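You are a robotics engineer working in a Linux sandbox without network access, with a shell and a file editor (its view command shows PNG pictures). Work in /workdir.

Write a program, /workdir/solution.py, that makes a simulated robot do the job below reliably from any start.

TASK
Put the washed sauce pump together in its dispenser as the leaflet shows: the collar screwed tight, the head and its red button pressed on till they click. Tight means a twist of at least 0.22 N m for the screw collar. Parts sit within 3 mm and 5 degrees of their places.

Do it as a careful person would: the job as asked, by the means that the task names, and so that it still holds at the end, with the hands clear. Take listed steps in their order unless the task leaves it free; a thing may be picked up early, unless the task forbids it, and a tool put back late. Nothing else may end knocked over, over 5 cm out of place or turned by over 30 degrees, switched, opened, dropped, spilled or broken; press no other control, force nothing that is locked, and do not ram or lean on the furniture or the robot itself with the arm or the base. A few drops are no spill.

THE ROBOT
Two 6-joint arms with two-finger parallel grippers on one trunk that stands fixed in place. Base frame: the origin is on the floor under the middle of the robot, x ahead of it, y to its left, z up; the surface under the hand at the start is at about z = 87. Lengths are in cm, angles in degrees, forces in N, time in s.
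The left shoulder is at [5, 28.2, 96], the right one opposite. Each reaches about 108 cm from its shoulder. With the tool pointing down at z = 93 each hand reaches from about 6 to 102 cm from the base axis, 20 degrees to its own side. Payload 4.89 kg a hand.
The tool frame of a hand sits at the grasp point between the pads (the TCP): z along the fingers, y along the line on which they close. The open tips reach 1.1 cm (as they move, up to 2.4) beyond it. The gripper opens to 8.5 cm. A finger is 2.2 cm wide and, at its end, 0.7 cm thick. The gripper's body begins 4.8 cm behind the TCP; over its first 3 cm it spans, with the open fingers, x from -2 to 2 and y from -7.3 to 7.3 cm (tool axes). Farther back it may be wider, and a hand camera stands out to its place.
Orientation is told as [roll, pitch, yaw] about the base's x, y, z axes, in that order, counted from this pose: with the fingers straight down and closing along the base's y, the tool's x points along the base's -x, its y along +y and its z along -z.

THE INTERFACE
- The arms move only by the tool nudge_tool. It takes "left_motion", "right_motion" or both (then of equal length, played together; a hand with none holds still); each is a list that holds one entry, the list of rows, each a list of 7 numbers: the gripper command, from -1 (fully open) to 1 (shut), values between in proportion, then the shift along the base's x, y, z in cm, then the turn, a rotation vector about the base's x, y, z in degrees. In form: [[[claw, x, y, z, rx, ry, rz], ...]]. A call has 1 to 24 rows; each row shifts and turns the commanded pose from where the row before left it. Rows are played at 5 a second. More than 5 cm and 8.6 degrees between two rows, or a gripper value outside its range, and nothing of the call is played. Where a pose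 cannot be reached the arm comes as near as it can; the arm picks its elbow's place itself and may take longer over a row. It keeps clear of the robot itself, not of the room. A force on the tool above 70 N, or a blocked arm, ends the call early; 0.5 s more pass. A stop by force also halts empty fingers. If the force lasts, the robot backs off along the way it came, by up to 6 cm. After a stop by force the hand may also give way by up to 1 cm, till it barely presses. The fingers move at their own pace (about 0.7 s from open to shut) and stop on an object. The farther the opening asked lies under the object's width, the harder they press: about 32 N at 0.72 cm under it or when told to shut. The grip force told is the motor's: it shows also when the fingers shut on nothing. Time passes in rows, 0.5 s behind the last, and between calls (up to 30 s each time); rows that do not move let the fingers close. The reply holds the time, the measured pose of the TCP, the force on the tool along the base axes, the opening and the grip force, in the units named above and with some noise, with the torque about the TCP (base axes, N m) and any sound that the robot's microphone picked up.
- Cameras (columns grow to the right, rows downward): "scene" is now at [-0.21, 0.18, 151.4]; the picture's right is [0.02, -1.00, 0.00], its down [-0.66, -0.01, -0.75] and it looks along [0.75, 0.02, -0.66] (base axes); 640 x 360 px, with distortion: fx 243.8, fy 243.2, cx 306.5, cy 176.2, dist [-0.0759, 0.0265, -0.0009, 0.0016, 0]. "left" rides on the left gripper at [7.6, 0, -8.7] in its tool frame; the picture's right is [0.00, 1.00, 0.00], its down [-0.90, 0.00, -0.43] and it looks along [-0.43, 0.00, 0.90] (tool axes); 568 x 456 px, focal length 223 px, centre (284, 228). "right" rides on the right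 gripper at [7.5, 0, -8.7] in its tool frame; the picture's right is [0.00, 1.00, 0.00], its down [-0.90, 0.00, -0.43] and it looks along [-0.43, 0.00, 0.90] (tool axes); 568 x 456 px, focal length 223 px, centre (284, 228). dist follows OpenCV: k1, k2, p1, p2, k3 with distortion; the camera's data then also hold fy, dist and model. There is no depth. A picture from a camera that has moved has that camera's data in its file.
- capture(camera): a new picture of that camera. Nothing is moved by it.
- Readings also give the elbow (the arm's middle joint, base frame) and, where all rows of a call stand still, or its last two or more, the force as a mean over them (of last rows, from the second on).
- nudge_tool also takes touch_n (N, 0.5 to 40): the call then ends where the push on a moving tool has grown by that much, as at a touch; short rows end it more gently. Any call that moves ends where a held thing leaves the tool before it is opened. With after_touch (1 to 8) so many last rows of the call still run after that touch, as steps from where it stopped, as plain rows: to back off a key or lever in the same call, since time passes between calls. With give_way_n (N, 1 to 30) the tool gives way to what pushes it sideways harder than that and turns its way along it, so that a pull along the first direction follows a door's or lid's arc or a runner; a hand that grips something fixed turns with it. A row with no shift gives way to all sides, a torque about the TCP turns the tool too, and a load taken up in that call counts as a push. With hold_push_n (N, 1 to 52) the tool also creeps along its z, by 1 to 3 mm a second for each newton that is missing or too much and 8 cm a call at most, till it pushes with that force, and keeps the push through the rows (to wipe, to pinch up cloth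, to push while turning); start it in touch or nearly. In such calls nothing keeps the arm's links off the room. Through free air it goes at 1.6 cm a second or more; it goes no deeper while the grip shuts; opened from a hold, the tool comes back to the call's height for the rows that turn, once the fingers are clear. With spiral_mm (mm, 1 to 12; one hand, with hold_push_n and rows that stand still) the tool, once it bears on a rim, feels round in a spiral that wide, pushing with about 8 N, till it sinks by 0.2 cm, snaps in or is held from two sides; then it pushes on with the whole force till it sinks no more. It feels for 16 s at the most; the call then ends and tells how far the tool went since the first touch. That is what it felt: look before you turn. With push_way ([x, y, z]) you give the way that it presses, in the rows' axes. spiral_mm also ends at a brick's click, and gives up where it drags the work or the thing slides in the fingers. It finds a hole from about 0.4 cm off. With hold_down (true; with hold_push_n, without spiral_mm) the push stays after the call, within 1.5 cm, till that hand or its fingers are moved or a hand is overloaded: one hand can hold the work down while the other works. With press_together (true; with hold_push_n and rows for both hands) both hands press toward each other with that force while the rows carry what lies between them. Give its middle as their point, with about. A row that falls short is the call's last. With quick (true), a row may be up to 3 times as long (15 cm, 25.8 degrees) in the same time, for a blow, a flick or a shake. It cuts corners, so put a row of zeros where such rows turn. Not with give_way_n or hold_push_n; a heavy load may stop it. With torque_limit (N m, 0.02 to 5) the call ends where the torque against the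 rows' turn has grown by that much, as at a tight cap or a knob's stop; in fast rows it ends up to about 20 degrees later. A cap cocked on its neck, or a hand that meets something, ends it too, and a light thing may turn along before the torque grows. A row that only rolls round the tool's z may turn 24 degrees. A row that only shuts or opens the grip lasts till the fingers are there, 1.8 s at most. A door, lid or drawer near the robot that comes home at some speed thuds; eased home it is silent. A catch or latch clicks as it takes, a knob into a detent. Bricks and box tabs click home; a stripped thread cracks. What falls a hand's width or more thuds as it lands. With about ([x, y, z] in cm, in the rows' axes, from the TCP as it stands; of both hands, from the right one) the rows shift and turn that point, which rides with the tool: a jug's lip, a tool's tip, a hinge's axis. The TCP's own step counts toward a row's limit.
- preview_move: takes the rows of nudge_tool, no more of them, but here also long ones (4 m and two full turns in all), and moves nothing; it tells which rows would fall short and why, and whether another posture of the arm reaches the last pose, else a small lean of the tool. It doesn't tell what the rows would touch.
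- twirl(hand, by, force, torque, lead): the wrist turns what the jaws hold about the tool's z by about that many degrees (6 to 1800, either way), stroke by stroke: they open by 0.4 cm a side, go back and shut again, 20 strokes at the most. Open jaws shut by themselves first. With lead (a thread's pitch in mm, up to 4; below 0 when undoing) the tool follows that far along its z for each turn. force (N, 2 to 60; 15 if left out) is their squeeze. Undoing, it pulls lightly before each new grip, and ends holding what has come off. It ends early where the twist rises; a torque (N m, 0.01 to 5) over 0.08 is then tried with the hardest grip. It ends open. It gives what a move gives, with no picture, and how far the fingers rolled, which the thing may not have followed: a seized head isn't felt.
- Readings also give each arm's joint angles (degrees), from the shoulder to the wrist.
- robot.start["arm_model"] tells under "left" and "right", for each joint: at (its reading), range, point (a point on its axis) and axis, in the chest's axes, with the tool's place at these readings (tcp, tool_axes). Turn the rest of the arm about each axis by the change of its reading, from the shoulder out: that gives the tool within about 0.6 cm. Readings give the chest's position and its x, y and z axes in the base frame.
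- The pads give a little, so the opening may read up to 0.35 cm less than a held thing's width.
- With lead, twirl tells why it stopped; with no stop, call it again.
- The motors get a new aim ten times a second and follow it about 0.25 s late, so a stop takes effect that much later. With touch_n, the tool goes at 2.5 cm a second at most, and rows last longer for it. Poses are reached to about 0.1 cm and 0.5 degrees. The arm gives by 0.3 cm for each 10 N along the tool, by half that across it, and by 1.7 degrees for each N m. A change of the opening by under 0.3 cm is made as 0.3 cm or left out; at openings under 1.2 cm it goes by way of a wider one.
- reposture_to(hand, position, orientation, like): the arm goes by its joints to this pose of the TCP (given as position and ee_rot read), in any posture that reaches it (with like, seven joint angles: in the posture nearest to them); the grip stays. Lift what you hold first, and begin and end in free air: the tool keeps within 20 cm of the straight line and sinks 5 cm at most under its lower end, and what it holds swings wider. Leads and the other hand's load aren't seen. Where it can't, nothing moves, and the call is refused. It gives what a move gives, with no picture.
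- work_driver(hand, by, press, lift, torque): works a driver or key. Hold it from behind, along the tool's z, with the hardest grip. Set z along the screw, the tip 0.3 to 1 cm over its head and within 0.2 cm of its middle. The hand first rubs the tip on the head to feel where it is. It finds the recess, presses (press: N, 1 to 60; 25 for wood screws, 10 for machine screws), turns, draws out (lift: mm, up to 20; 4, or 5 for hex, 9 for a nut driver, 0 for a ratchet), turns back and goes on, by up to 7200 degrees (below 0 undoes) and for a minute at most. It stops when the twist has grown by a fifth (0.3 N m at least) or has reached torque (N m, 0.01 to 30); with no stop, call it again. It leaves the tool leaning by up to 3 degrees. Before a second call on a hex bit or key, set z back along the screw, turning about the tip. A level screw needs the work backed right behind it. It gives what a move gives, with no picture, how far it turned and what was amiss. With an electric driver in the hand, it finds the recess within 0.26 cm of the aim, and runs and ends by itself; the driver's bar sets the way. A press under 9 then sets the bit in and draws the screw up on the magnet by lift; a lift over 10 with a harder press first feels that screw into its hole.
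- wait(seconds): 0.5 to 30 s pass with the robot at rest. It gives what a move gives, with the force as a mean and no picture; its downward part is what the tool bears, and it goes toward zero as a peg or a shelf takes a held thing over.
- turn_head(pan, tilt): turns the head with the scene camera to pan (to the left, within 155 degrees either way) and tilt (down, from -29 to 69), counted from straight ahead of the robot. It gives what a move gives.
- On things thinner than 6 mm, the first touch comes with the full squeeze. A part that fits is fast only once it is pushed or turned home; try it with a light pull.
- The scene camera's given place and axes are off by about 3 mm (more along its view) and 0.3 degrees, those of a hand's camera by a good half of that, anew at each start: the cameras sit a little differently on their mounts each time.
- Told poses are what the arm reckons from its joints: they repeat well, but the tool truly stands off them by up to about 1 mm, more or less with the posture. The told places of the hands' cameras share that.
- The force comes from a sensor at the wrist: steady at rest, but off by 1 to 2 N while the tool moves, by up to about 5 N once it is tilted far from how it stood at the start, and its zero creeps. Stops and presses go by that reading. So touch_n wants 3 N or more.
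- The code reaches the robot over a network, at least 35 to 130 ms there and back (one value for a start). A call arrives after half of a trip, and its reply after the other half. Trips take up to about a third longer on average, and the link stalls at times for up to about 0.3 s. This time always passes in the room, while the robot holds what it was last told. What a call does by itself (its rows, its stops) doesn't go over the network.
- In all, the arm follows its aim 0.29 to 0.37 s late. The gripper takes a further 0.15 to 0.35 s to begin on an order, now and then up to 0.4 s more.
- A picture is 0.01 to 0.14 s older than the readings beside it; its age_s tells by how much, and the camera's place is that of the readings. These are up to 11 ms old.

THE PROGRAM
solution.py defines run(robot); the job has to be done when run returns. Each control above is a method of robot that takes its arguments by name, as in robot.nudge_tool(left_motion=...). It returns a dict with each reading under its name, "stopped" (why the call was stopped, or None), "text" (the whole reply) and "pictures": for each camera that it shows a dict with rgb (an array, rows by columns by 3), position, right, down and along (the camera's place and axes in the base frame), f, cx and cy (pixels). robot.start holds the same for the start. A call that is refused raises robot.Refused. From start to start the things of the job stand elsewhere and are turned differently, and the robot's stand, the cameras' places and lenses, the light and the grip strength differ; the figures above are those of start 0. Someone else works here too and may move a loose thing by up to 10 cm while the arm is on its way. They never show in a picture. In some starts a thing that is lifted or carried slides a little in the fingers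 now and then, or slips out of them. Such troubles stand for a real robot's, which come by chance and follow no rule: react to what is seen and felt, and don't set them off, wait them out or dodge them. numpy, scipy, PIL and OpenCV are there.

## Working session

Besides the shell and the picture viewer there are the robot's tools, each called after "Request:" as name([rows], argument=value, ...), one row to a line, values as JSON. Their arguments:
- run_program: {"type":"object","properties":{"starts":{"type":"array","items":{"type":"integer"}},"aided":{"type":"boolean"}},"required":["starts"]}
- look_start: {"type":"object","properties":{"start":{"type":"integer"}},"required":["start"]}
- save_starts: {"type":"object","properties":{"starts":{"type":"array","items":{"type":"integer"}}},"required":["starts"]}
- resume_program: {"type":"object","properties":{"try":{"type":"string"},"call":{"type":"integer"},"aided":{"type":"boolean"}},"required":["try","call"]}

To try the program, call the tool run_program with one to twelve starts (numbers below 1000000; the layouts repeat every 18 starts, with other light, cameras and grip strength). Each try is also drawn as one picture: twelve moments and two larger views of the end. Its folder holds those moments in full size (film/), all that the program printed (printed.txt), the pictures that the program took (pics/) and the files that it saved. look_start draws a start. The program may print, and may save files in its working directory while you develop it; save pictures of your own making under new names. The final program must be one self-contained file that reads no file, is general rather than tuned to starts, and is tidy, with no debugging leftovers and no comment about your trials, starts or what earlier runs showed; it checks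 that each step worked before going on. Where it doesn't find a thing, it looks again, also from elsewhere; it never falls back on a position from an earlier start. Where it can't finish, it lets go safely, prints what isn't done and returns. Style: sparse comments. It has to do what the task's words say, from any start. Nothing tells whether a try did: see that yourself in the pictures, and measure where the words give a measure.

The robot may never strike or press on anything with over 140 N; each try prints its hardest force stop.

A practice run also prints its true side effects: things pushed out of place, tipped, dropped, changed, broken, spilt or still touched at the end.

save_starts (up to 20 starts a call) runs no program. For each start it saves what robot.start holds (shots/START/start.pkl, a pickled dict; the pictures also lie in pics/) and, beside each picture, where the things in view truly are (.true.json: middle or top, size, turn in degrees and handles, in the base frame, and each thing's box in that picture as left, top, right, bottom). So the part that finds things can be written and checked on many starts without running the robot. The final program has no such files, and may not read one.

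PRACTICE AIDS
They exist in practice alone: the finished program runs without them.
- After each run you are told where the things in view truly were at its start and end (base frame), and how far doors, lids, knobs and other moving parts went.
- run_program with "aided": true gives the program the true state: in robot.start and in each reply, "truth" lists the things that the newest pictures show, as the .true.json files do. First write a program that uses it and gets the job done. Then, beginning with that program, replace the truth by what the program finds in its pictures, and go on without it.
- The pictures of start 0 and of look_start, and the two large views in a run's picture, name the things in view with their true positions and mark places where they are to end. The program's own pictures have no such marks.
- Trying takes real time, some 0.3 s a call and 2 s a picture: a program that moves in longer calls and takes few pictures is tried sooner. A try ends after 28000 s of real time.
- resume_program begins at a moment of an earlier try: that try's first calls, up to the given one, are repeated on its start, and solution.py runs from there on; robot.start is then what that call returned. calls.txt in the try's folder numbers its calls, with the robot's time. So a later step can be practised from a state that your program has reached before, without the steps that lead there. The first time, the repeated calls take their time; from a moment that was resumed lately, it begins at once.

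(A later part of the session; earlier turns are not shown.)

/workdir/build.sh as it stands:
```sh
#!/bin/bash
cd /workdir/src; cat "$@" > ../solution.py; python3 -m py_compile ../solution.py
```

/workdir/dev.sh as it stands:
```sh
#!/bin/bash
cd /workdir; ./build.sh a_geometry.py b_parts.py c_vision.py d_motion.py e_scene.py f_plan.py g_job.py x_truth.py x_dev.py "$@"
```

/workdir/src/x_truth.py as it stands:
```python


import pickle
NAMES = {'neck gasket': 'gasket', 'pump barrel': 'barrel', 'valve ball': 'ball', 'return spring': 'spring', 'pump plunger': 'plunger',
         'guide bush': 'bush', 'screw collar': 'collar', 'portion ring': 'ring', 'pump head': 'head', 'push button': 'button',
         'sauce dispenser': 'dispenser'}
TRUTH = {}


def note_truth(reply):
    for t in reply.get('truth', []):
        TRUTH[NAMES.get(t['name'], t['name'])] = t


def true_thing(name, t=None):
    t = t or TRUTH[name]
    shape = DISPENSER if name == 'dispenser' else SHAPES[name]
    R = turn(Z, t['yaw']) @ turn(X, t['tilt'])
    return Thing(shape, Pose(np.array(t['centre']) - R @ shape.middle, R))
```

```bash
cd /workdir/src; ls -la; wc -l *.py; cat build.sh dev.sh
```

```text
total 124
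drwxr-xr-x 2 agent agent  4096 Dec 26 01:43 .
drwxr-xr-x 9 agent agent  4096 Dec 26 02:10 ..
-rw-r--r-- 1 agent agent  8566 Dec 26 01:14 a_geometry.py
-rw-r--r-- 1 agent agent  3041 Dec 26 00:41 b_parts.py
-rw-r--r-- 1 agent agent 14925 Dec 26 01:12 c_vision.py
-rw-r--r-- 1 agent agent  8748 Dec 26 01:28 d_motion.py
-rw-r--r-- 1 agent agent 11921 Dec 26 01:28 e_scene.py
-rw-r--r-- 1 agent agent  5286 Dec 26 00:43 f_plan.py
-rw-r--r-- 1 agent agent 23204 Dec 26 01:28 g_job.py
-rw-r--r-- 1 agent agent    69 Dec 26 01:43 x_cfg.py
-rw-r--r-- 1 agent agent  3040 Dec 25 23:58 x_collect.py
-rw-r--r-- 1 agent agent  6178 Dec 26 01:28 x_dev.py
-rw-r--r-- 1 agent agent  2166 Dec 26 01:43 x_fault.py
-rw-r--r-- 1 agent agent   967 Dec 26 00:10 x_room.py
-rw-r--r-- 1 agent agent   685 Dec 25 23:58 x_truth.py
  232 a_geometry.py
   49 b_parts.py
  267 c_vision.py
  163 d_motion.py
  211 e_scene.py
  112 f_plan.py
  490 g_job.py
    4 x_cfg.py
   71 x_collect.py
  155 x_dev.py
   44 x_fault.py
   20 x_room.py
   19 x_truth.py
 1837 totalcat: build.sh: No such file or directory
cat: dev.sh: No such file or directory
```

```bash
cd /workdir/src; cat g_job.py
```

```text
# ---------------------------------------------------------------- the job

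@dataclass(frozen=True)
class Seat:
    """Heights of a part's bottom over the dispenser's foot."""
    height: float  # where it is let go
    entry: float  # where it first meets the pump
    fall: float  # how far above its height the fingers may have to let it go
    leeway: float  # how far above its height it may come to a stop and still be on its way home


SEATS = {'gasket': Seat(10.8, 11.2, 0.3, 0.25), 'barrel': Seat(3.2, 11.6, 3.0, 1.2), 'ball': Seat(12.75, 13.0, 0.7, 0.4),
         'spring': Seat(10.0, 13.0, 1.6, 1.2), 'plunger': Seat(10.0, 13.0, 0.1, 1.2), 'bush': Seat(12.2, 19.4, 0.5, 0.45),
         'collar': Seat(10.85, 15.3, 0.5, 0.5), 'ring': Seat(14.45, 19.4, 1.5, 1.2), 'head': Seat(18.15, 19.4, 0.1, 1.15),
         'button': Seat(20.55, 21.25, 0.1, 0.45)}
COLLAR_TRAVEL = 0.9
HOVER = 2.5
PECKS = np.concatenate([[0 * Z], 0.22 * heading(np.array([0, 180, 60, 240, 120, 300])), 0.45 * heading(np.arange(20, 360, 45))])
TRIES = 9


class Job:
    def __init__(self, robot):
        self.robot = robot
        self.hands = [Hand(robot, 'left'), Hand(robot, 'right')]
        self.scene = Scene()
        self.parked = set()
        self.witness = None  # the hand whose camera last measured the pump
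        self.grip = None  # how the carried part is held
        self.spout = None
        self.clicked = set()

    # -- getting about

    def look(self, hand):
        return View(self.robot.capture(camera=hand.side)['pictures'][hand.side], hand)

    def travel(self, hand, pose):
        stopped = hand.follow(hand.route(pose, self.scene.things()), rest=1)
        if stopped or norm(hand.pose.p - pose.p) > 1:
            raise Trouble(stopped or 'the arm fell short')

    def park(self, hand):
        if hand not in self.parked:
            self.travel(hand, hand.rolled(np.array([38.0, hand.sign * 48, COUNTER + 33]), -Z, 0))
            self.parked.add(hand)

    def go(self, hand, pose):
        self.park(self.hands[hand is self.hands[0]])
        self.parked.discard(hand)
        self.travel(hand, pose)

    def first_free(self, hand, poses):
        """The first of some poses that the arm reaches with room to spare, or None."""
        poses = Pose.row(poses)
        good = np.flatnonzero((hand.slack(poses) > 0.5) & (hand.gaps(poses, self.scene.things()) > 2))
        return poses[good[0]] if len(good) else None

    def circle(self, hand, station, rolls=(-115, 0, 115)):
        """Pictures from round a place of the TCP, or from as near to it as the arm gets."""
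        offsets = np.array(sorted(itertools.product(range(-15, 7, 3), range(-12, 13, 3), (0, 3, 6)), key=norm))
        views = []
        if not hand.load:
            hand.opening = OPEN
        for roll in sorted(rolls, reverse=bool(hand.roll(hand.pose) > 0)):
            pose = self.first_free(hand, [hand.rolled(station + offset, -Z, roll) for offset in offsets])
            if pose:
                self.go(hand, pose)
                views.append(self.look(hand))
        return views

    def nearest_hand(self, point):
        return max(self.hands, key=lambda hand: min(hand.slack(hand.rolled(point, -Z, 0)), 6) + 0.1 * hand.sign * point[1])

    # -- finding things

    def find_board(self):
        views = [View(self.robot.start['pictures'][hand.side], hand) for hand in self.hands]
        for x in (48, 38, 58):
            if self.scene.find_board(views):
                return
            for hand in self.hands:
                hand.slide(hand.rolled(np.array([x, hand.sign * 18, COUNTER + 33]), turn(Y, -12) @ -Z, 0), 12, rest=1)
            views = [self.look(hand) for hand in self.hands]
        raise Trouble('the parts board is not to be seen')

    def survey(self, ahead=3.0):
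        """Pictures of the whole work place from both hands."""
        views = []
        for hand in sorted(self.hands, key=lambda hand: hand in self.parked):
            for aside in (27, 8):
                views += self.circle(hand, self.scene.board.pose @ [ahead, hand.sign * aside, 23])
        return views

    def take_stock(self):
        scene = self.scene
        self.find_board()
        views = self.survey()
        scene.find_fixtures(views)
        scene.calibrate(views, self.hands)
        for name in SPOTS:
            scene.search(name, views)
        scene.calibrate(views, self.hands)

    def search(self, name):
        """Looks for a part round where it was last, then all over the work place."""
        clue = self.scene.clues.get(name)
        if clue is not None:
            station = np.array([*clue[:2], COUNTER + 24])
            if self.scene.search(name, self.circle(self.nearest_hand(station), station), clue, 14):
                return
        for ahead in (3, -12):
            if self.scene.search(name, self.survey(ahead)):
                return
        raise Trouble('it is not to be seen')

    def inspect(self, hand):
        """Looks at the pump from all round."""
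        top = max(part.top for part in self.scene.pump())
        views = self.circle(hand, np.array([*self.scene.dispenser.pose.p[:2], max(top + 5, COUNTER + 21)]))
        self.scene.track_dispenser(views)
        self.witness = hand
        return views

    def look_down_bore(self, hand):
        tools = [hand.rolled(self.scene.dispenser.pose.p + 18 * Z, -Z, roll) for roll in range(-135, 136, 15)]
        tools = [tool.shifted(-7.6 * tool.x) for tool in tools]
        pose = self.first_free(hand, sorted(tools, key=lambda tool: abs(hand.roll(tool) - hand.roll(hand.pose))))
        if not pose:
            raise Trouble('the camera does not get over the bore')
        self.go(hand, pose)
        return self.look(hand)

    def find_label(self):
        views = []
        for aside in (0, 8, -8):
            views += self.circle(self.witness, self.scene.dispenser.pose.p + [-13, aside, 17], rolls=(0,))
            label = self.scene.label_bearing(views)
            if label is not None:
                return label
        raise Trouble("the dispenser's label is not to be seen")

    # -- planning

    def seat(self, name):
        return Pose(self.scene.dispenser.pose.p + SEATS[name].height * Z, turn(Z, self.spout if name == 'head' else 0))

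    def onto_pump(self, name, things):
        seat = SEATS[name]
        goals = self.seat(name) @ (SPINS[:1] if name == 'head' else SPINS)
        lifts = np.arange(0, seat.fall + 0.01, 0.05)

        def destination(hand, grip, hold, limit):
            widths = grip.width, grip.width + RELEASE
            if (180 - hold.tilt) / 30 >= limit:
                return np.inf, None
            tools = (goals[0] @ hold).shifted(lifts[:, None] * Z)
            tight = np.flatnonzero(np.minimum(*[hand.room(tools, self.scene.pump(), width)[0] for width in widths]) < 0.075)
            if len(tight) and tight[-1] == len(lifts) - 1:
                return np.inf, None
            lift = lifts[tight[-1] + 1] if len(tight) else 0
            ends = goals.shifted(lift * Z)
            costs = strain(hand, ends @ hold, widths, things, (seat.entry + HOVER - seat.height - lift) * Z, limit)
            return costs.min() + 0.3 * lift + (180 - hold.tilt) / 150, ends[costs.argmin()]
        return destination

    def onto_counter(self, name, things, upright):
        """A free spot in front of the board, with the part standing or lying on its side."""
        shape = SHAPES[name]
        spots = self.scene.board.pose @ [(-17, aside, 0) for aside in (0, 10, -10, 20, -20)]
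        spots = [spot for spot in spots if clearance(things, spot[None] + 6 * Z)[0] > 5.5
                 and all(norm((spot - part.middle)[:2]) > 8 for other, part in self.scene.loose.items() if other != name)]

        def destination(hand, grip, hold, limit):
            R = np.eye(3) if upright else max((turn(hold.y, side) for side in (90, -90)), key=lambda R: -(R @ hold.z)[2])
            if not spots or angle_between(R @ hold.z, -Z) / 30 >= min(limit, 2.1):
                return np.inf, None
            rest = Pose(-R @ shape.middle * [1, 1, 0] - (shape.skin @ R.T)[:, 2].min() * Z, R)
            for lift in (0, 0.3):
                ends = Pose([*spots[0][:2], COUNTER + lift]) @ SPINS @ rest
                tools = ends @ hold
                costs = strain(hand, tools, (grip.width, grip.width + RELEASE), things, -STANDOFF * tools.z, limit)
                if np.isfinite(costs.min()):
                    break
            return costs.min() + 2 * lift, ends[costs.argmin()]
        return destination

    def plan(self, name, first=None):
        """The best grasp that brings the part onto the pump; failing that, one that brings it where it is easier to take."""
        part = self.scene.loose[name]
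        things = self.scene.things(part)
        twins = [part]
        if name in TWO_ENDED and part.pose.tilt > 25:
            twins.append(Thing(part.shape, part.pose.turned(turn(part.pose.x, 180), part.middle)))
        first = first or self.nearest_hand(part.middle + 5 * Z)
        for final, destination in ((True, self.onto_pump(name, things)), (False, self.onto_counter(name, things, True)),
                                   (False, self.onto_counter(name, things, False))):
            best, limit = None, 7.5
            for hand, twin in itertools.product(sorted(self.hands, key=lambda hand: hand is not first), twins):
                plan = plan_grasp(hand, name, twin, things, destination, limit - 0.5 * (hand is not first and best is not None))
                if plan:
                    best, limit, plan.final, self.scene.loose[name] = plan, plan.cost, final, twin
            if best:
                return best
        raise Trouble('no grasp reaches it')

    # -- handling

    def close_in(self, name):
        """Measures a part from near by and brings the open fingers over it."""
        scene = self.scene
        if name not in scene.loose:
            self.search(name)
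        hand = self.plan(name).hand
        if hand is not self.witness:
            self.inspect(hand)
        part = scene.loose[name]
        if not scene.track(name, self.circle(hand, np.array([*part.middle[:2], max(part.top + 6, part.middle[2] + 10)]))):
            raise Trouble('it is no longer where it was seen')
        plan = self.plan(name, hand)
        hand, part = plan.hand, scene.loose[name]
        hand.opening = plan.opening
        self.go(hand, (part.pose @ plan.hold).backed(STANDOFF))
        if match(part, [self.look(hand)], scene.screens(part)) < 0.4 * enough(name):
            scene.lose(name, part.middle)
            raise Trouble('it is no longer where it was seen')
        return plan

    def pick_up(self, name, plan):
        hand, grip, part = plan.hand, plan.grip, self.scene.loose[name]
        tool = part.pose @ plan.hold
        if grip.offset:
            stopped = hand.slide(tool.backed(0.7), 2, touch_n=4) or hand.slide(tool.backed(-0.2), 0.3, touch_n=3)
        else:
            stopped = hand.slide(tool, 1.5, touch_n=4)
        if stopped and norm(hand.pose.p - tool.p) > 0.3:
            raise Trouble('the fingers met something on the way down')
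        hand.grip(grip.width - grip.squeeze)
        if not hand.holding or abs(hand.width - grip.width + 0.1) > 0.4:
            self.scene.misses.append(part.middle)
            raise Trouble('the fingers did not close on it')
        load = Thing(part.shape, hand.pose.inverse() @ part.pose)
        load.pose = load.pose.shifted((plan.hold.local(part.shape.middle) - load.middle) * Y)
        if name == 'ball':
            load.pose = load.pose.turned(DOWN @ load.pose.R.T, load.middle)
        hand.load, self.grip = load, grip
        self.scene.lose(name, part.middle)
        if hand.slide(hand.pose.shifted(4 * Z), 4):
            raise Trouble('it does not lift')

    def see_load(self, hand, name):
        """Measures how the part sits in the fingers, where it may have slid."""
        view, fits = self.look(hand), []
        for shift in (0 * Z, -0.45 * Z, -0.9 * Z, 0.35 * view.camera.y, -0.35 * view.camera.y):
            part = Thing(hand.load.shape, hand.carried.pose.shifted(shift))
            spread = (0.15, 0.03, 0.25, 0.3, 3, 2) if fits else (0.08, 0.03, 0.08, 0.3, 1.5, 2)
            refine([part], [spread], [view], axes=hand.pose.R)
            fits.append((match(part, [view]) - (0.04 if fits else 0), part))
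        score, part = max(fits, key=lambda fit: fit[0])
        if score > 0.6 * enough(name):
            hand.load.pose = hand.pose.inverse() @ part.pose
        return view

    def let_go(self, hand):
        hand.load = None
        hand.grip(hand.width + RELEASE)
        hand.slide(hand.pose.backed(STANDOFF))

    def set_down(self, hand, name):
        for upright in (True, False):
            cost, goal = self.onto_counter(name, self.scene.things(), upright)(hand, self.grip, hand.load.pose.inverse(), 9)
            if np.isfinite(cost):
                break
        else:
            raise Trouble('there is no place to set it down')
        self.go(hand, (goal @ hand.load.pose.inverse()).shifted(4 * Z))
        self.see_load(hand, name)
        hand.slide((goal @ hand.load.pose.inverse()).shifted(-0.2 * Z), 1, touch_n=3)
        self.scene.loose[name] = hand.carried
        self.scene.clues.pop(name, None)
        self.let_go(hand)

    def line_up(self, hand, name):
        """Brings the held part over the pump; returns where it enters and where it is to be let go."""
        scene = self.scene
        for _ in range(2):
            cost, goal = self.onto_pump(name, scene.things())(hand, self.grip, hand.load.pose.inverse(), 9)
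            if not np.isfinite(cost):
                raise Trouble('it sits badly in the fingers')
            entry = Pose(scene.dispenser.pose.p + SEATS[name].entry * Z, goal.R)
            if name == 'bush':
                entry = entry.shifted((scene.fitted['plunger'].pose @ [0, 0, 9.4] - entry.p) * [1, 1, 0])
            top = max(part.top for part in scene.pump())
            self.go(hand, entry.shifted((HOVER + max(top - entry.p[2], 0)) * Z) @ hand.load.pose.inverse())
            view = self.see_load(hand, name)
            if match(scene.dispenser, [view], [*scene.fitted.values(), hand.carried]) > 0.12:
                return entry, goal
            self.inspect(hand)
        raise Trouble('the dispenser is not where it was seen')

    def put_on(self, hand, name):
        """Lowers the held part to its seat on the pump; where it catches on a rim, it is tried a little to each side."""
        for _ in range(2):
            entry, goal = self.line_up(hand, name)
            hold, depth = hand.load.pose.inverse(), entry.p[2] - goal.p[2]
            hand.slide(entry.shifted(max(0.6, -depth) * Z) @ hold, 3, rest=1)
            hand.slide(entry.shifted(max(0.5, -depth) * Z) @ hold, 1)
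            if name == 'ball':
                return goal
            way = [(entry.shifted(-0.8 * Z), 0.5), (goal.shifted(0.6 * Z), 1.5)] if depth > 1.5 else []
            for aside, next_aside in zip(PECKS, np.roll(PECKS, -1, 0)):
                for pose, speed in [*way, (goal.shifted(-0.2 * Z), 0.4)]:
                    if pose.p[2] < hand.carried.pose.p[2] and hand.slide(pose.shifted(aside) @ hold, speed, touch_n=4):
                        break
                if hand.carried.pose.p[2] < goal.p[2] + SEATS[name].leeway:
                    return goal
                hand.follow([hand.pose.shifted(0.5 * Z + share * (next_aside - aside)) for share in (0, 0, 1)], rest=1)
            hand.slide(hand.pose.shifted((entry.p[2] + HOVER - hand.carried.pose.p[2]) * Z), 3)
        raise Trouble('it does not go on')

    def press_held(self, hand, goal):
        """Pushes the held part on till it clicks or would slide in the fingers."""
        end, clicks = (goal @ hand.load.pose.inverse()).p[2], hand.clicks
        for _ in range(14):
            hand.play([(0, 0, -0.1, 0, 0, 0)] * 2)
            if hand.clicks > clicks or hand.force[2] > 28 or hand.pose.p[2] < end - 0.1:
                break
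        hand.play([(0, 0, max(hand.force[2] - 2, 0) / 90, 0, 0, 0)] * 3)

    # -- checking

    def sits(self, name, height=0.0, above=0.3):
        """Whether the part is seen at a height over its seat. If it is seen askew on the pump, it counts as loose."""
        scene = self.scene
        if name in ('ball', 'spring'):
            return scene.bore_holds(name, self.look_down_bore(self.witness))
        part = scene.fitted[name] = Thing(SHAPES[name], self.seat(name).shifted(height * Z))
        views = self.inspect(self.witness)
        del scene.fitted[name]
        seat, others, fits = self.seat(name).shifted(height * Z), scene.screens(), []
        for lift in np.arange(0, above + 0.3, 0.5):
            found = Thing(part.shape, seat.shifted(lift * Z))
            refine([found], [FREE], views, others)
            if name == 'head':
                find_spout(found, views, others)
            fits.append((match(found, views, others), found))
        score, found = max(fits, key=lambda fit: fit[0])
        if score < enough(name):
            return False
        off = found.pose.p - seat.p
        if -0.3 < off[2] < above and norm(off[:2]) < 0.4 and found.pose.tilt < 5:
            scene.fitted[name] = found
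            return True
        scene.loose[name] = found
        scene.clues.pop(name, None)
        return False

    # -- the steps; each is repeated till it tells that its work is done

    def fit(self, name):
        scene = self.scene
        if name == 'head' and self.spout is None:
            self.spout = self.find_label() + 90
        at_pump = name in scene.clues and norm((scene.clues[name] - scene.dispenser.pose.p)[:2]) < 4
        if at_pump and self.sits(name, above=SEATS[name].leeway if name in ('head', 'button') else 0.3):
            return True
        plan = self.close_in(name)
        hand = plan.hand
        self.pick_up(name, plan)
        if not plan.final:
            self.set_down(hand, name)
            return False
        clicks = hand.clicks
        goal = self.put_on(hand, name)
        if name in ('head', 'button'):
            self.press_held(hand, goal)
        if hand.clicks > clicks:
            self.clicked.add(name)
        scene.lose(name, goal.p)
        self.let_go(hand)
        return False

    def press(self, name):
        """Presses with the finger tips, astride the head's stud or on the button's crown."""
        hand, part = self.witness, self.scene.fitted[name]
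        if name in self.clicked and part.pose.p[2] < self.seat(name).p[2] + 0.25:
            return True
        hand.opening, top = {'head': (1.35, 2.42), 'button': (0.0, 1.4)}[name]
        tools = Pose(part.pose.p, turn(Z, bearing(part.pose.x))) @ SPINS[::12] @ Pose((top + tip_reach(hand.opening) + 1.5) * Z, DOWN)
        self.go(hand, tools[np.argmin(np.abs(hand.roll(tools)))])
        clicks = hand.clicks
        hand.slide(hand.pose.shifted(-1.8 * Z), 0.8, touch_n=4)
        hand.play([STILL] * 8, hold_push_n=34)
        if hand.clicks > clicks:
            self.clicked.add(name)
        hand.slide(hand.pose.backed(STANDOFF))
        if not self.sits(name, above=SEATS[name].leeway):
            self.scene.fitted[name] = self.scene.loose.pop(name, part)
        return False

    def aim(self, name):
        """Turns the head on its stem till the spout points to the right of the label."""
        hand, head, grip = self.witness, self.scene.fitted[name], GRIPS[name][0]
        off = wrap(self.spout - bearing(head.pose.x))
        if abs(off) < 2:
            return True
        tools = Pose(head.pose.p, turn(Z, bearing(head.pose.x))) @ SPINS[::12] @ Pose((1.0 + tip_reach(grip.width)) * Z, DOWN)
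        tool = tools[np.argmin(np.abs(hand.roll(tools) + off / 2))]
        hand.opening = grip.width + 2
        self.go(hand, tool.backed(STANDOFF))
        hand.slide(tool, 2, touch_n=4)
        hand.grip(grip.width - 0.5)
        hand.slide(hand.pose.turned(turn(Z, off), hand.pose.p), rest=1)
        self.let_go(hand)
        if not self.sits(name):
            self.scene.fitted[name] = self.scene.loose.pop(name, head)
        return False

    def screw(self, name):
        """Turns the collar on in strokes till the twist rises, then tightens it in small steps."""
        hand, grip, collar = self.witness, GRIPS[name][0], self.scene.fitted[name]
        station = self.seat(name).p + (3.3 - COLLAR_TRAVEL + tip_reach(grip.width)) * Z
        hand.opening, total, twist = grip.width + 1.2, 0.0, 0.0
        self.go(hand, hand.rolled(station + 5 * Z, -Z, 130))
        hand.slide(hand.rolled(station, -Z, 130), 2.5, touch_n=6)
        for _ in range(8):
            hand.grip(0)
            if abs(hand.width - grip.width) > 0.4:
                raise Trouble('the fingers did not close on it')
            start, rest = hand.roll(hand.pose), hand.torque[2]
            step = 20 if total < 800 else 8
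            if hand.play([(0, 0, -0.3 * step / 360, 0, 0, -step)] * (240 // step), torque_limit=0.12):
                for _ in range(20):
                    hand.play([(0, 0, 0, 0, 0, -1.5), STILL, STILL])
                    twist = hand.torque[2] - rest
                    if twist > 0.36:
                        break
            if twist > 0.3:
                break
            back = 130 - hand.roll(hand.pose)
            total += start - hand.roll(hand.pose)
            hand.grip(grip.width + 1.2)
            hand.play([(0, 0, 0, 0, 0, back / 12)] * 12)
            hand.slide(hand.rolled(station, -Z, 130))
        self.let_go(hand)
        if not self.sits(name, -COLLAR_TRAVEL):
            self.scene.fitted[name] = self.scene.loose.pop(name, collar)
            raise Trouble('it is not seen screwed down')
        return twist > 0.3

    def recover(self, name):
        """Frees the hands after a trouble; a part that is still held is set down."""
        for hand in self.hands:
            if hand.load and hand.holding:
                self.set_down(hand, name)
            elif hand not in self.parked:
                if hand.load:
                    self.scene.lose(name, hand.pose.p)
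                self.let_go(hand)

    def insist(self, step, name):
        troubled = False
        for _ in range(TRIES):
            try:
                if troubled:
                    self.recover(name)
                troubled = False
                if step(name):
                    return True
            except (Trouble, self.robot.Refused) as trouble:
                print(f'{name}: {trouble}')
                troubled = True
        return False

    def run(self):
        after = {'collar': [self.screw], 'head': [self.press, self.aim], 'button': [self.press]}
        steps = [(step, name) for name in SEATS for step in (self.fit, *after.get(name, []))]
        self.take_stock()
        while steps and self.insist(*steps[0]):
            del steps[0]
        if steps:
            print('Not done:', ', '.join(f'{step.__name__} the {name}' for step, name in steps))
        for hand in self.hands:
            self.park(hand)


def run(robot):
    Job(robot).run()
```

```bash
cd /workdir/src; cat a_geometry.py b_parts.py d_motion.py
```

```text
"""Puts the sauce pump together in its dispenser. Lengths are in cm, angles in degrees, forces in N."""
import functools
import itertools
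from dataclasses import dataclass

import cv2
import numpy as np
from scipy import ndimage
from scipy.spatial.transform import Rotation

X, Y, Z = np.eye(3)
DOWN = np.diag([-1.0, 1.0, -1.0])


class Trouble(Exception):
    """A step did not work out."""


# ---------------------------------------------------------------- geometry

def norm(v):
    return np.sqrt(np.sum(np.square(v), axis=-1))


def unit(v):
    return np.asarray(v) / np.maximum(norm(v), 1e-9)[..., None]


def dot(a, b):
    return np.sum(a * b, axis=-1)


def turn(axis, angle):
    return cv2.Rodrigues(np.asarray(axis, float) * np.radians(angle))[0]


def turn_vector(matrix):
    return Rotation.from_matrix(matrix).as_rotvec(degrees=True)


def angle_between(a, b):
    return np.degrees(np.arccos(np.clip(dot(a, b), -1, 1)))


def swing(a, b):
    """The shortest turn that takes direction a to b."""
    axis = np.cross(a, b)
    if norm(axis) < 1e-6:
        axis = np.cross(a, X if abs(a[0]) < 0.9 else Y)
    return turn(unit(axis), angle_between(a, b))


def heading(angle):
    angle = np.radians(angle)
    return np.stack([np.cos(angle), np.sin(angle), 0 * angle], -1)


def bearing(v):
    return np.degrees(np.arctan2(v[..., 1], v[..., 0]))


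def wrap(angle):
    return (angle + 180) % 360 - 180


def ramp(values, low, high):
    return np.clip((values - low) / (high - low), 0, 1)


class Pose:
    """A place and a turn, or a row of them."""

    def __init__(self, p=(0, 0, 0), R=np.eye(3)):
        rows = np.broadcast_shapes(np.shape(p)[:-1], np.shape(R)[:-2])
        self.p, self.R = np.broadcast_to(np.array(p, float), (*rows, 3)), np.broadcast_to(R, (*rows, 3, 3))
        self.x, self.y, self.z = self.R[..., 0], self.R[..., 1], self.R[..., 2]

    @staticmethod
    def row(poses):
        return Pose([pose.p for pose in poses], np.array([pose.R for pose in poses]))

    def __getitem__(self, index):
        return Pose(self.p[index], self.R[index])

    def __matmul__(self, other):
        if isinstance(other, Pose):
            return Pose(self.p + (self.R @ other.p[..., None])[..., 0], self.R @ other.R)
        return np.asarray(other) @ self.R.swapaxes(-1, -2) + (self.p if self.p.ndim == 1 else self.p[:, None])

    def inverse(self):
        return Pose(-self.p @ self.R, self.R.T)

    def local(self, points):
        return (points - self.p) @ self.R

    def shifted(self, by):
        return Pose(self.p + by, self.R)

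    def backed(self, by):
        return self.shifted(-by * self.z)

    def turned(self, R, about):
        return Pose(about + R @ (self.p - about), R @ self.R)

    @property
    def tilt(self):
        return angle_between(self.z, Z)


def lookup(image, x, y):
    """Bilinear samples of an image; beyond its border, the border's values."""
    count = x.size
    maps = np.zeros((2, -(-max(count, 1) // 256) * 256), np.float32)
    maps[0, :count], maps[1, :count] = x.ravel(), y.ravel()
    values = cv2.remap(image, maps[0].reshape(-1, 256), maps[1].reshape(-1, 256), cv2.INTER_LINEAR,
                       borderMode=cv2.BORDER_REPLICATE)
    return values.reshape(-1, *image.shape[2:])[:count].reshape(x.shape + image.shape[2:])


class Lathe:
    """A solid of revolution about z, from its outline of (radius, height) corners, counter-clockwise.

    Its edge samples are rows of: point, normals of the two faces that meet there, and the tangent of a
    crease (zero on a smooth surface)."""
    CELL, MARGIN = 0.05, 5.0

    def __init__(self, outline, colour=None):
        self.colour = colour
        corners = np.array(outline, float)
        sides = np.roll(corners, -1, 0) - corners
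        normals = unit(sides[:, ::-1] * [1, -1])
        real = corners[:, 0] + np.roll(corners[:, 0], -1) > 0
        self.low = corners[:, 1].min() - self.MARGIN
        r, z = np.meshgrid(np.arange(0, corners[:, 0].max() + self.MARGIN, self.CELL),
                           np.arange(self.low, corners[:, 1].max() + self.MARGIN, self.CELL))
        grid = np.dstack([r + 1e-6, z + 1e-6])
        distance, inside, samples = np.full(r.shape, np.inf), np.zeros(r.shape, bool), []
        for i in np.flatnonzero(real):
            corner, side, normal, before = corners[i], sides[i], normals[i], normals[i - 1]
            offset = grid - corner
            share = np.clip(offset @ side / (side @ side), 0, 1)
            distance = np.minimum(distance, norm(offset - share[..., None] * side))
            if side[1]:
                share = offset[..., 1] / side[1]
                inside ^= (share >= 0) & (share < 1) & (offset[..., 0] < share * side[0])
            if corner[0] > 0:
                count = int(np.clip(24 * corner[0], 20, 72))
                samples.append(self.circle(corner, before, normal, count, 0, normal @ before < 0.9))
            if abs(normal[0]) > 0.2:
                count = int(np.ceil(norm(side) / 0.3))
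                samples += [self.circle(corner + side * (k + 0.5) / count, normal, normal, 40, 4.5, False)
                            for k in range(count)]
        self.field = np.where(inside, -distance, distance).astype(np.float32)
        self.samples = np.concatenate(samples)

    @staticmethod
    def circle(corner, first, second, count, spread, crease):
        def spun(rz, angles):
            return np.stack([rz[0] * np.cos(angles), rz[0] * np.sin(angles), np.full(count, rz[1])], -1)
        angles, spread = np.arange(count) * 2 * np.pi / count, np.radians(spread)
        return np.stack([spun(corner, angles), spun(first, angles - spread), spun(second, angles + spread),
                         spun((float(crease), 0), angles + np.pi / 2)], 1)

    def distance(self, points):
        r, z = np.hypot(points[..., 0], points[..., 1]) / self.CELL, (points[..., 2] - self.low) / self.CELL
        rows, columns = self.field.shape
        beyond = np.maximum(np.maximum(r - columns, z - rows), np.maximum(-z, 0))
        return lookup(self.field, r, z) + self.CELL * beyond


class Block:
    """A box between two corners, with edge samples round its top and bottom."""

    def __init__(self, low, high, colour=None, bevel=(0, 0, 0)):
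        self.colour = colour
        self.middle, self.half = np.add(low, high) / 2, np.subtract(high, low) / 2
        self.samples = np.array([
            [self.middle + (out + face + along * share) * (self.half - bevel), face, out, along]
            for face in (Z, -Z) for out, along in ((X, Y), (-X, Y), (Y, X), (-Y, X))
            for share in np.linspace(-0.96, 0.96, int(2 * along @ self.half))])

    def distance(self, points):
        over = np.abs(points - self.middle) - self.half
        return norm(np.maximum(over, 0)) + np.minimum(over.max(-1), 0)


class Shape:
    """Solids, each at its pose in the shape's frame."""

    def __init__(self, *pieces):
        self.pieces = [piece if isinstance(piece, tuple) else (piece, Pose()) for piece in pieces]
        self.samples = np.concatenate([solid.samples @ pose.R.T + np.outer([1, 0, 0, 0], pose.p)
                                       for solid, pose in self.pieces])
        self.colours = np.concatenate([[solid.colour or ''] * len(solid.samples) for solid, _ in self.pieces])
        points = self.samples[:, 0]
        self.height = points[:, 2].max()
        self.middle = (points.min(0) + points.max(0)) / 2
        self.radius = norm(points - self.middle).max()
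        self.skin = points[np.unique(np.round(points / 0.7), axis=0, return_index=True)[1]]

    def distance(self, points):
        return np.min([solid.distance(pose.local(points)) for solid, pose in self.pieces], 0)

    def joined(self, other, at):
        return Shape(*self.pieces, *[(solid, at @ pose) for solid, pose in other.pieces])


@dataclass
class Thing:
    shape: Shape
    pose: Pose

    @property
    def middle(self):
        return self.pose @ self.shape.middle

    @property
    def top(self):
        return (self.pose @ self.shape.skin)[:, 2].max()

    def distance(self, points):
        return self.shape.distance(self.pose.local(points))


def clearance(things, points, radii=0.0):
    """How far each of some balls stays off the things and the counter."""
    gaps = points[..., 2] - COUNTER
    for thing in things:
        near = norm(points - thing.middle) - radii < thing.shape.radius + 3
        if near.any():
            gaps[near] = np.minimum(gaps[near], thing.distance(points[near]))
    return gaps - radii


# ---------------------------------------------------------------- the things of the job

COUNTER = 87.0
BOARD_TOP = COUNTER + 0.8


def tube(inner, outer, low, high, colour=None):
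    return Lathe([(inner, low), (outer, low), (outer, high), (inner, high)], colour)


def rod(start, end, radius, colour):
    way = np.subtract(end, start)
    return tube(0, radius, 0, norm(way), colour), Pose(start, swing(Z, unit(way)))


def arc(radius, height, middle, first, last, count):
    angles = np.radians(np.linspace(first, last, count))
    return list(zip(np.round(radius * np.cos(angles), 6), middle + height * np.sin(angles)))


DISPENSER = Shape(Lathe([(0, 0), (5.8, 0), (5.8, 0.6), (5.3, 0.9), (5.3, 8.8), (4.9, 9.5), (2.25, 9.9), (2.2, 11.2), (1.74, 11.2),
                         (1.74, 9.0), (4.9, 8.6), (4.9, 0.5), (0, 0.5)]))
SHAPES = {
    'gasket': Shape(Lathe([(1.45, 0), (1.65, 0), (1.65, 0.4), (2.2, 0.4), (2.2, 0.8), (1.45, 0.8)], 'green')),
    'barrel': Shape(Lathe([(0, 0), (1.2, 0), (1.4, 0.3), (1.4, 8.4), (2.22, 8.4), (2.22, 8.8), (1.65, 8.8), (1.65, 9.8),
                           (1.25, 9.8), (1.08, 9.4), (1.08, 0.5), (0, 0.5)], 'white')),
    'ball': Shape(Lathe(arc(0.8, 0.8, 0.8, -90, 90, 13), 'steel')),
    'spring': Shape(tube(0, 1.05, 0, 4.5, 'steel')),
    'plunger': Shape(tube(0, 1.05, 0, 1.3, 'blue'), Lathe([(0, 1.3), (0.6, 1.3), (0.6, 9.2), (0.45, 9.4), (0, 9.4)])),
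    'bush': Shape(Lathe([(0.65, 0), (1.0, 0), (1.0, 0.8), (1.6, 0.8), (1.6, 1.8), (0.65, 1.8)], 'orange')),
    'collar': Shape(Lathe([(2.35, 0), (2.75, 0), (2.75, 4.5), (0.74, 4.5), (0.74, 4.1), (2.35, 4.1)], 'black')),
    'ring': Shape(tube(0.67, 1.25, 0, 1.2, 'yellow')),
    'head': Shape(Lathe([(0.65, 0), (1.7, 0), (1.7, 2.42), (0.5, 2.42), (0.5, 3.1), (0, 3.1), (0, 1.25), (0.65, 1.25)], 'white'),
                  rod((1.5, 0, 1.75), (5.9, 0, 1.75), 0.48, 'white'), rod((5.9, 0, 1.8), (6.5, 0, 0.45), 0.5, 'white')),
    'button': Shape(Lathe([(0.55, 0), (1.48, 0), (1.5, 1.1), (1.1, 1.25), (0.6, 1.36), (0, 1.4), (0, 0.7), (0.55, 0.7)], 'red')),
}
BOARD = Shape(Block((-9, -29, -0.8), (15, 29, 0), 'teal', bevel=(0.03, 0.03, 0.15)))
SOCKETS = [Shape((tube(inner, outer, 0, height), Pose([x, y, 0]))) for x, y, inner, outer, height in (
    (9, 16, 1.45, 1.85, 2.4), (9, 24, 1.1, 1.52, 1.2), (0.5, 24, 0.5, 0.92, 0.8), (0.5, 16, 1.7, 2.1, 0.85),
    (9, -14, 1.15, 1.55, 1.6), (0.5, -11, 1.12, 1.52, 0.9), (9, -20.5, 0, 0.45, 1.2))]
SHEET = Shape((Block((0, -21, -0.1), (30, 21, 0)), Pose(R=turn(Y, -62))))
LEAFLET = Shape((Block((0, -21, -9), (30, 21, 0)), Pose(R=turn(Y, -62))))
# Bottles, shelves and plates, from the board.
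KEEP_OUT = [Shape((Block((-5.6, -3, -1), (5.6, 3, 26.4)), Pose([24, -35, 0], turn(Z, -30)))),
            Shape(Block((25, -22, -1), (34, -12, 5))), Shape(Block((33, -32, -1), (42, -22, 24))),
            Shape(Block((12, -80, 58.5), (50, -23, 70))), Shape(Block((18.5, -23, 59.5), (50, 80, 70))),
            Shape(Block((19.5, 29, 29), (50, 70, 43))), Shape(Block((-12, 47, -1), (40, 75, 6)))]


# ---------------------------------------------------------------- moving

OPEN = 8.5
CRUISE = COUNTER + 12.5
STILL = (0,) * 6


def tip_reach(width):
    """How far the finger tips stand beyond the TCP."""
    return np.sqrt(5.75 ** 2 - (width / 2 - 0.55) ** 2) - 3.3


@functools.cache
def gripper_balls(width):
    """Rows of x, y, z, radius in the tool's frame that cover the gripper."""
    half, tip = width / 2, tip_reach(width)
    pivot, knuckle = np.array([half + 2.55, tip - 5.1]), np.array([5.55 + 0.08 * width, -6.35 - 0.28 * width])
    finger = [(x, half + out, tip - back, 0) for x in (-1.1, 0, 1.1)
              for back, thick in ((0, 0.7), (0.7, 1.25), (1.6, 1.3), (2.6, 1.3), (3.6, 1.3)) for out in (0, thick)]
    for x in (-1, 1):
        finger += [(0.6 * x, half + 1.6, tip - 4.1, 0.8), (1.1 * x, *pivot, 0.95),
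                   (1.3 * x, *(pivot + (1.3, -7.7)) / 2, 0.8)]
        finger += [(0.6 * x, *(pivot + share * (knuckle - pivot)), 0.9) for share in (0.35, 0.7, 1)]
    body = [(0, 0, -10.3, 3.8), (0, 0, -14, 4.3), (0, 0, -18, 4.3), (0, 0, -24.2, 6.3), (7.7, 0, -9.2, 1.9), (5.5, 0, -11.5, 1.7)]
    return np.concatenate([finger, np.multiply(finger, [1, -1, 1, 1]), body])


class Hand:
    UPPER_ARM, FOREARM, OFFSET, WRIST, TOOL = 42.5, 39.2, 13.3, 10.0, 24.2

    def __init__(self, robot, side):
        self.robot, self.side = robot, side
        self.sign = 1 if side == 'left' else -1
        self.base = np.add(robot.start['chest position'], robot.start['arm_model'][side]['point'][0])
        self.mount = Pose()
        self.opening = OPEN
        self.load = None
        self.clicks = 0
        self.read(robot.start)

    def read(self, reply):
        def reading(name):
            return np.array(reply[f'{self.side}_{name}'], float)
        self.pose = Pose(reading('position'), Rotation.from_euler('xyz', reading('ee_rot'), degrees=True).as_matrix() @ DOWN)
        self.force, self.torque = reading('contact_force'), reading('torque')
        self.width, self.squeeze = float(reading('gripper_width')), float(reading('gripper_force'))
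        self.reply = reply
        self.clicks += any(line.startswith('heard') and ('snap' in line or 'click' in line) for line in reply['text'].splitlines())

    @property
    def holding(self):
        return self.width > self.opening + 0.15

    @property
    def carried(self):
        return Thing(self.load.shape, self.pose @ self.load.pose)

    def wrist(self, position, axis):
        """For a TCP and tool axis: the arm's sideways axis, the tool's x at zero roll and the forearm's end."""
        centre = position - self.TOOL * axis
        way = centre - self.base
        across = heading(90 + bearing(way) + self.sign * np.degrees(np.arcsin(np.minimum(1, self.OFFSET / norm(way[..., :2])))))
        link = unit(np.cross(axis, across))
        return across, -link, centre - self.WRIST * link + self.sign * self.OFFSET * across

    def roll(self, pose):
        zero = self.wrist(pose.p, pose.z)[1]
        return np.degrees(np.arctan2(dot(np.cross(pose.x, zero), pose.z), dot(pose.x, zero)))

    def rolled(self, position, axis, roll):
        x = turn(axis, -roll) @ self.wrist(position, axis)[1]
        return Pose(position, np.array([x, np.cross(axis, x), axis]).T)

    def slack(self, pose):
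        """How far inside the arm's reach a pose is; below zero, it is not to be had."""
        across, _, end = self.wrist(pose.p, pose.z)
        span = norm(end - self.base)
        return np.min([80.0 - span, span - 22, (170 - abs(self.roll(pose))) / 2, 100 * (0.88 - abs(dot(pose.z, across)))], 0)

    def room(self, poses, things, width):
        """How far the fingers, and the rest of the gripper and the arm, stay off the things at a row of poses."""
        across, _, end = self.wrist(poses.p, poses.z)
        span, way = np.minimum(norm(end - self.base), 81)[:, None], unit(end - self.base)
        along = (span ** 2 + self.UPPER_ARM ** 2 - self.FOREARM ** 2) / (2 * span)
        elbow = self.base + along * way + np.sqrt(np.maximum(self.UPPER_ARM ** 2 - along ** 2, 0)) * np.cross(way, across)
        arm = ([end - self.sign * across * out for out in (6, self.OFFSET)]
               + [end + share * (elbow - end) for share in (0, 0.2, 0.4, 0.6)])
        balls = gripper_balls(round(width, 2))
        radii = np.concatenate([balls[:, 3], [5.5] * len(arm)])
        gaps = clearance(things, np.concatenate([poses @ balls[:, :3], np.stack(arm, 1)], 1), radii)
        return gaps[:, radii == 0].min(1), gaps[:, radii > 0].min(1)

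    def gaps(self, poses, things):
        """The least room that the arm and its load have at a row of poses."""
        room = np.minimum(*self.room(poses, things, self.opening))
        if self.load:
            room = np.minimum(room, clearance(things, poses @ (self.load.pose @ self.load.shape.skin)).min(1))
        return room

    def between(self, start, end, step=3.5, swivel=7.0):
        """Poses from start to end; the wrist rolls the way round that its joint allows."""
        first, last = self.roll(start), self.roll(end)
        axis, lean = unit(np.cross(start.z, end.z)), angle_between(start.z, end.z)
        count = int(max(1, np.ceil(norm(end.p - start.p) / step), np.ceil(np.hypot(lean, last - first) / swivel)))
        while True:
            poses = [self.rolled(start.p + s * (end.p - start.p), turn(axis, s * lean) @ start.z, first + s * (last - first))
                     for s in np.arange(1, count + 1) / count]
            if max(norm(turn_vector(b.R @ a.R.T)) for a, b in zip([start] + poses, poses)) < 8.3 or count > 100:
                return poses
            count += 1 + count // 4

    def route(self, goal, things):
        """A clear way to the goal: straight if it is near, else over all that may stand on the counter."""
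        start = self.pose
        ends = Pose.row([start, goal])
        lowest = (ends @ (self.load.pose @ self.load.shape.skin) if self.load else ends @ [2.4 * Z])[..., 2].min(1)
        floors = ends.p[:, 2] + np.maximum(0, CRUISE - lowest)
        options = [[]] if norm((goal.p - start.p)[:2]) < 7 or lowest.min() >= CRUISE else []
        for rise, draw in itertools.product((0, 3, 6, 10, 15, 21), (0, 6, 12, 20)):
            over = [Pose([*pose.p[:2], floors.max() + rise], pose.R) for pose in (start, goal)]
            near = [pose.shifted(-draw * unit((pose.p - self.base) * [1, 1, 0])) for pose in over]
            options += [near, [over[0], near[1]], [near[0], over[1]]] if draw else [over]
            if not rise:
                options.append([Pose([*pose.p[:2], floor], pose.R) for pose, floor in zip(near, floors)])
        options.sort(key=lambda vias: norm(np.diff(Pose.row([start, *vias, goal]).p, axis=0)).sum())
        needed = self.gaps(ends, things) - 0.1
        for margin, vias in itertools.product((2.0, 0.8), options):
            stops = [start, *vias, goal]
            if self.slack(Pose.row(stops[1:])).min() < -0.5:
                continue
            legs = [(a, b) for a, b in zip(stops, stops[1:]) if norm(b.p - a.p) > 0.01 or b is goal]
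            poses = Pose.row([pose for a, b in legs for pose in self.between(a, b, 1.2, 5)])
            wanted = (needed + 0.12 * margin * norm(poses.p[:, None] - ends.p)).min(1)
            if (self.slack(poses).min() > min(-0.5, self.slack(start) - 0.1)
                    and np.all(self.gaps(poses, things) >= np.minimum(wanted, margin))):
                return [pose for a, b in legs for pose in self.between(a, b) + [b]]
        raise Trouble('there is no clear way for the arm')

    def play(self, rows, **options):
        """Plays rows of shift and turn, and tells why they were stopped, if they were."""
        claw = float(np.clip(1 - 2 * self.opening / OPEN, -1, 1))
        rows = [[claw, *map(float, row)] for row in rows]
        for first in range(0, len(rows), 24):
            self.read(self.robot.nudge_tool(**{f'{self.side}_motion': [rows[first:first + 24]]}, **options))
            if self.load and not self.holding:
                raise Trouble('it slipped out of the fingers')
            if self.reply['stopped']:
                break
        return self.reply['stopped']

    def follow(self, poses, rest=0, **options):
        rows = [[*(b.p - a.p), *turn_vector(b.R @ a.R.T)] for a, b in zip([self.pose] + poses, poses)]
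        return self.play(rows + [STILL] * rest, **options)

    def slide(self, goal, speed=5.0, **options):
        """Goes straight to a pose, at a speed in cm a second."""
        return self.follow(self.between(self.pose, goal, speed / 5, 4.0), **options)

    def grip(self, opening):
        self.opening = float(np.clip(opening, 0, OPEN))
        return self.play([STILL] * 3)
```

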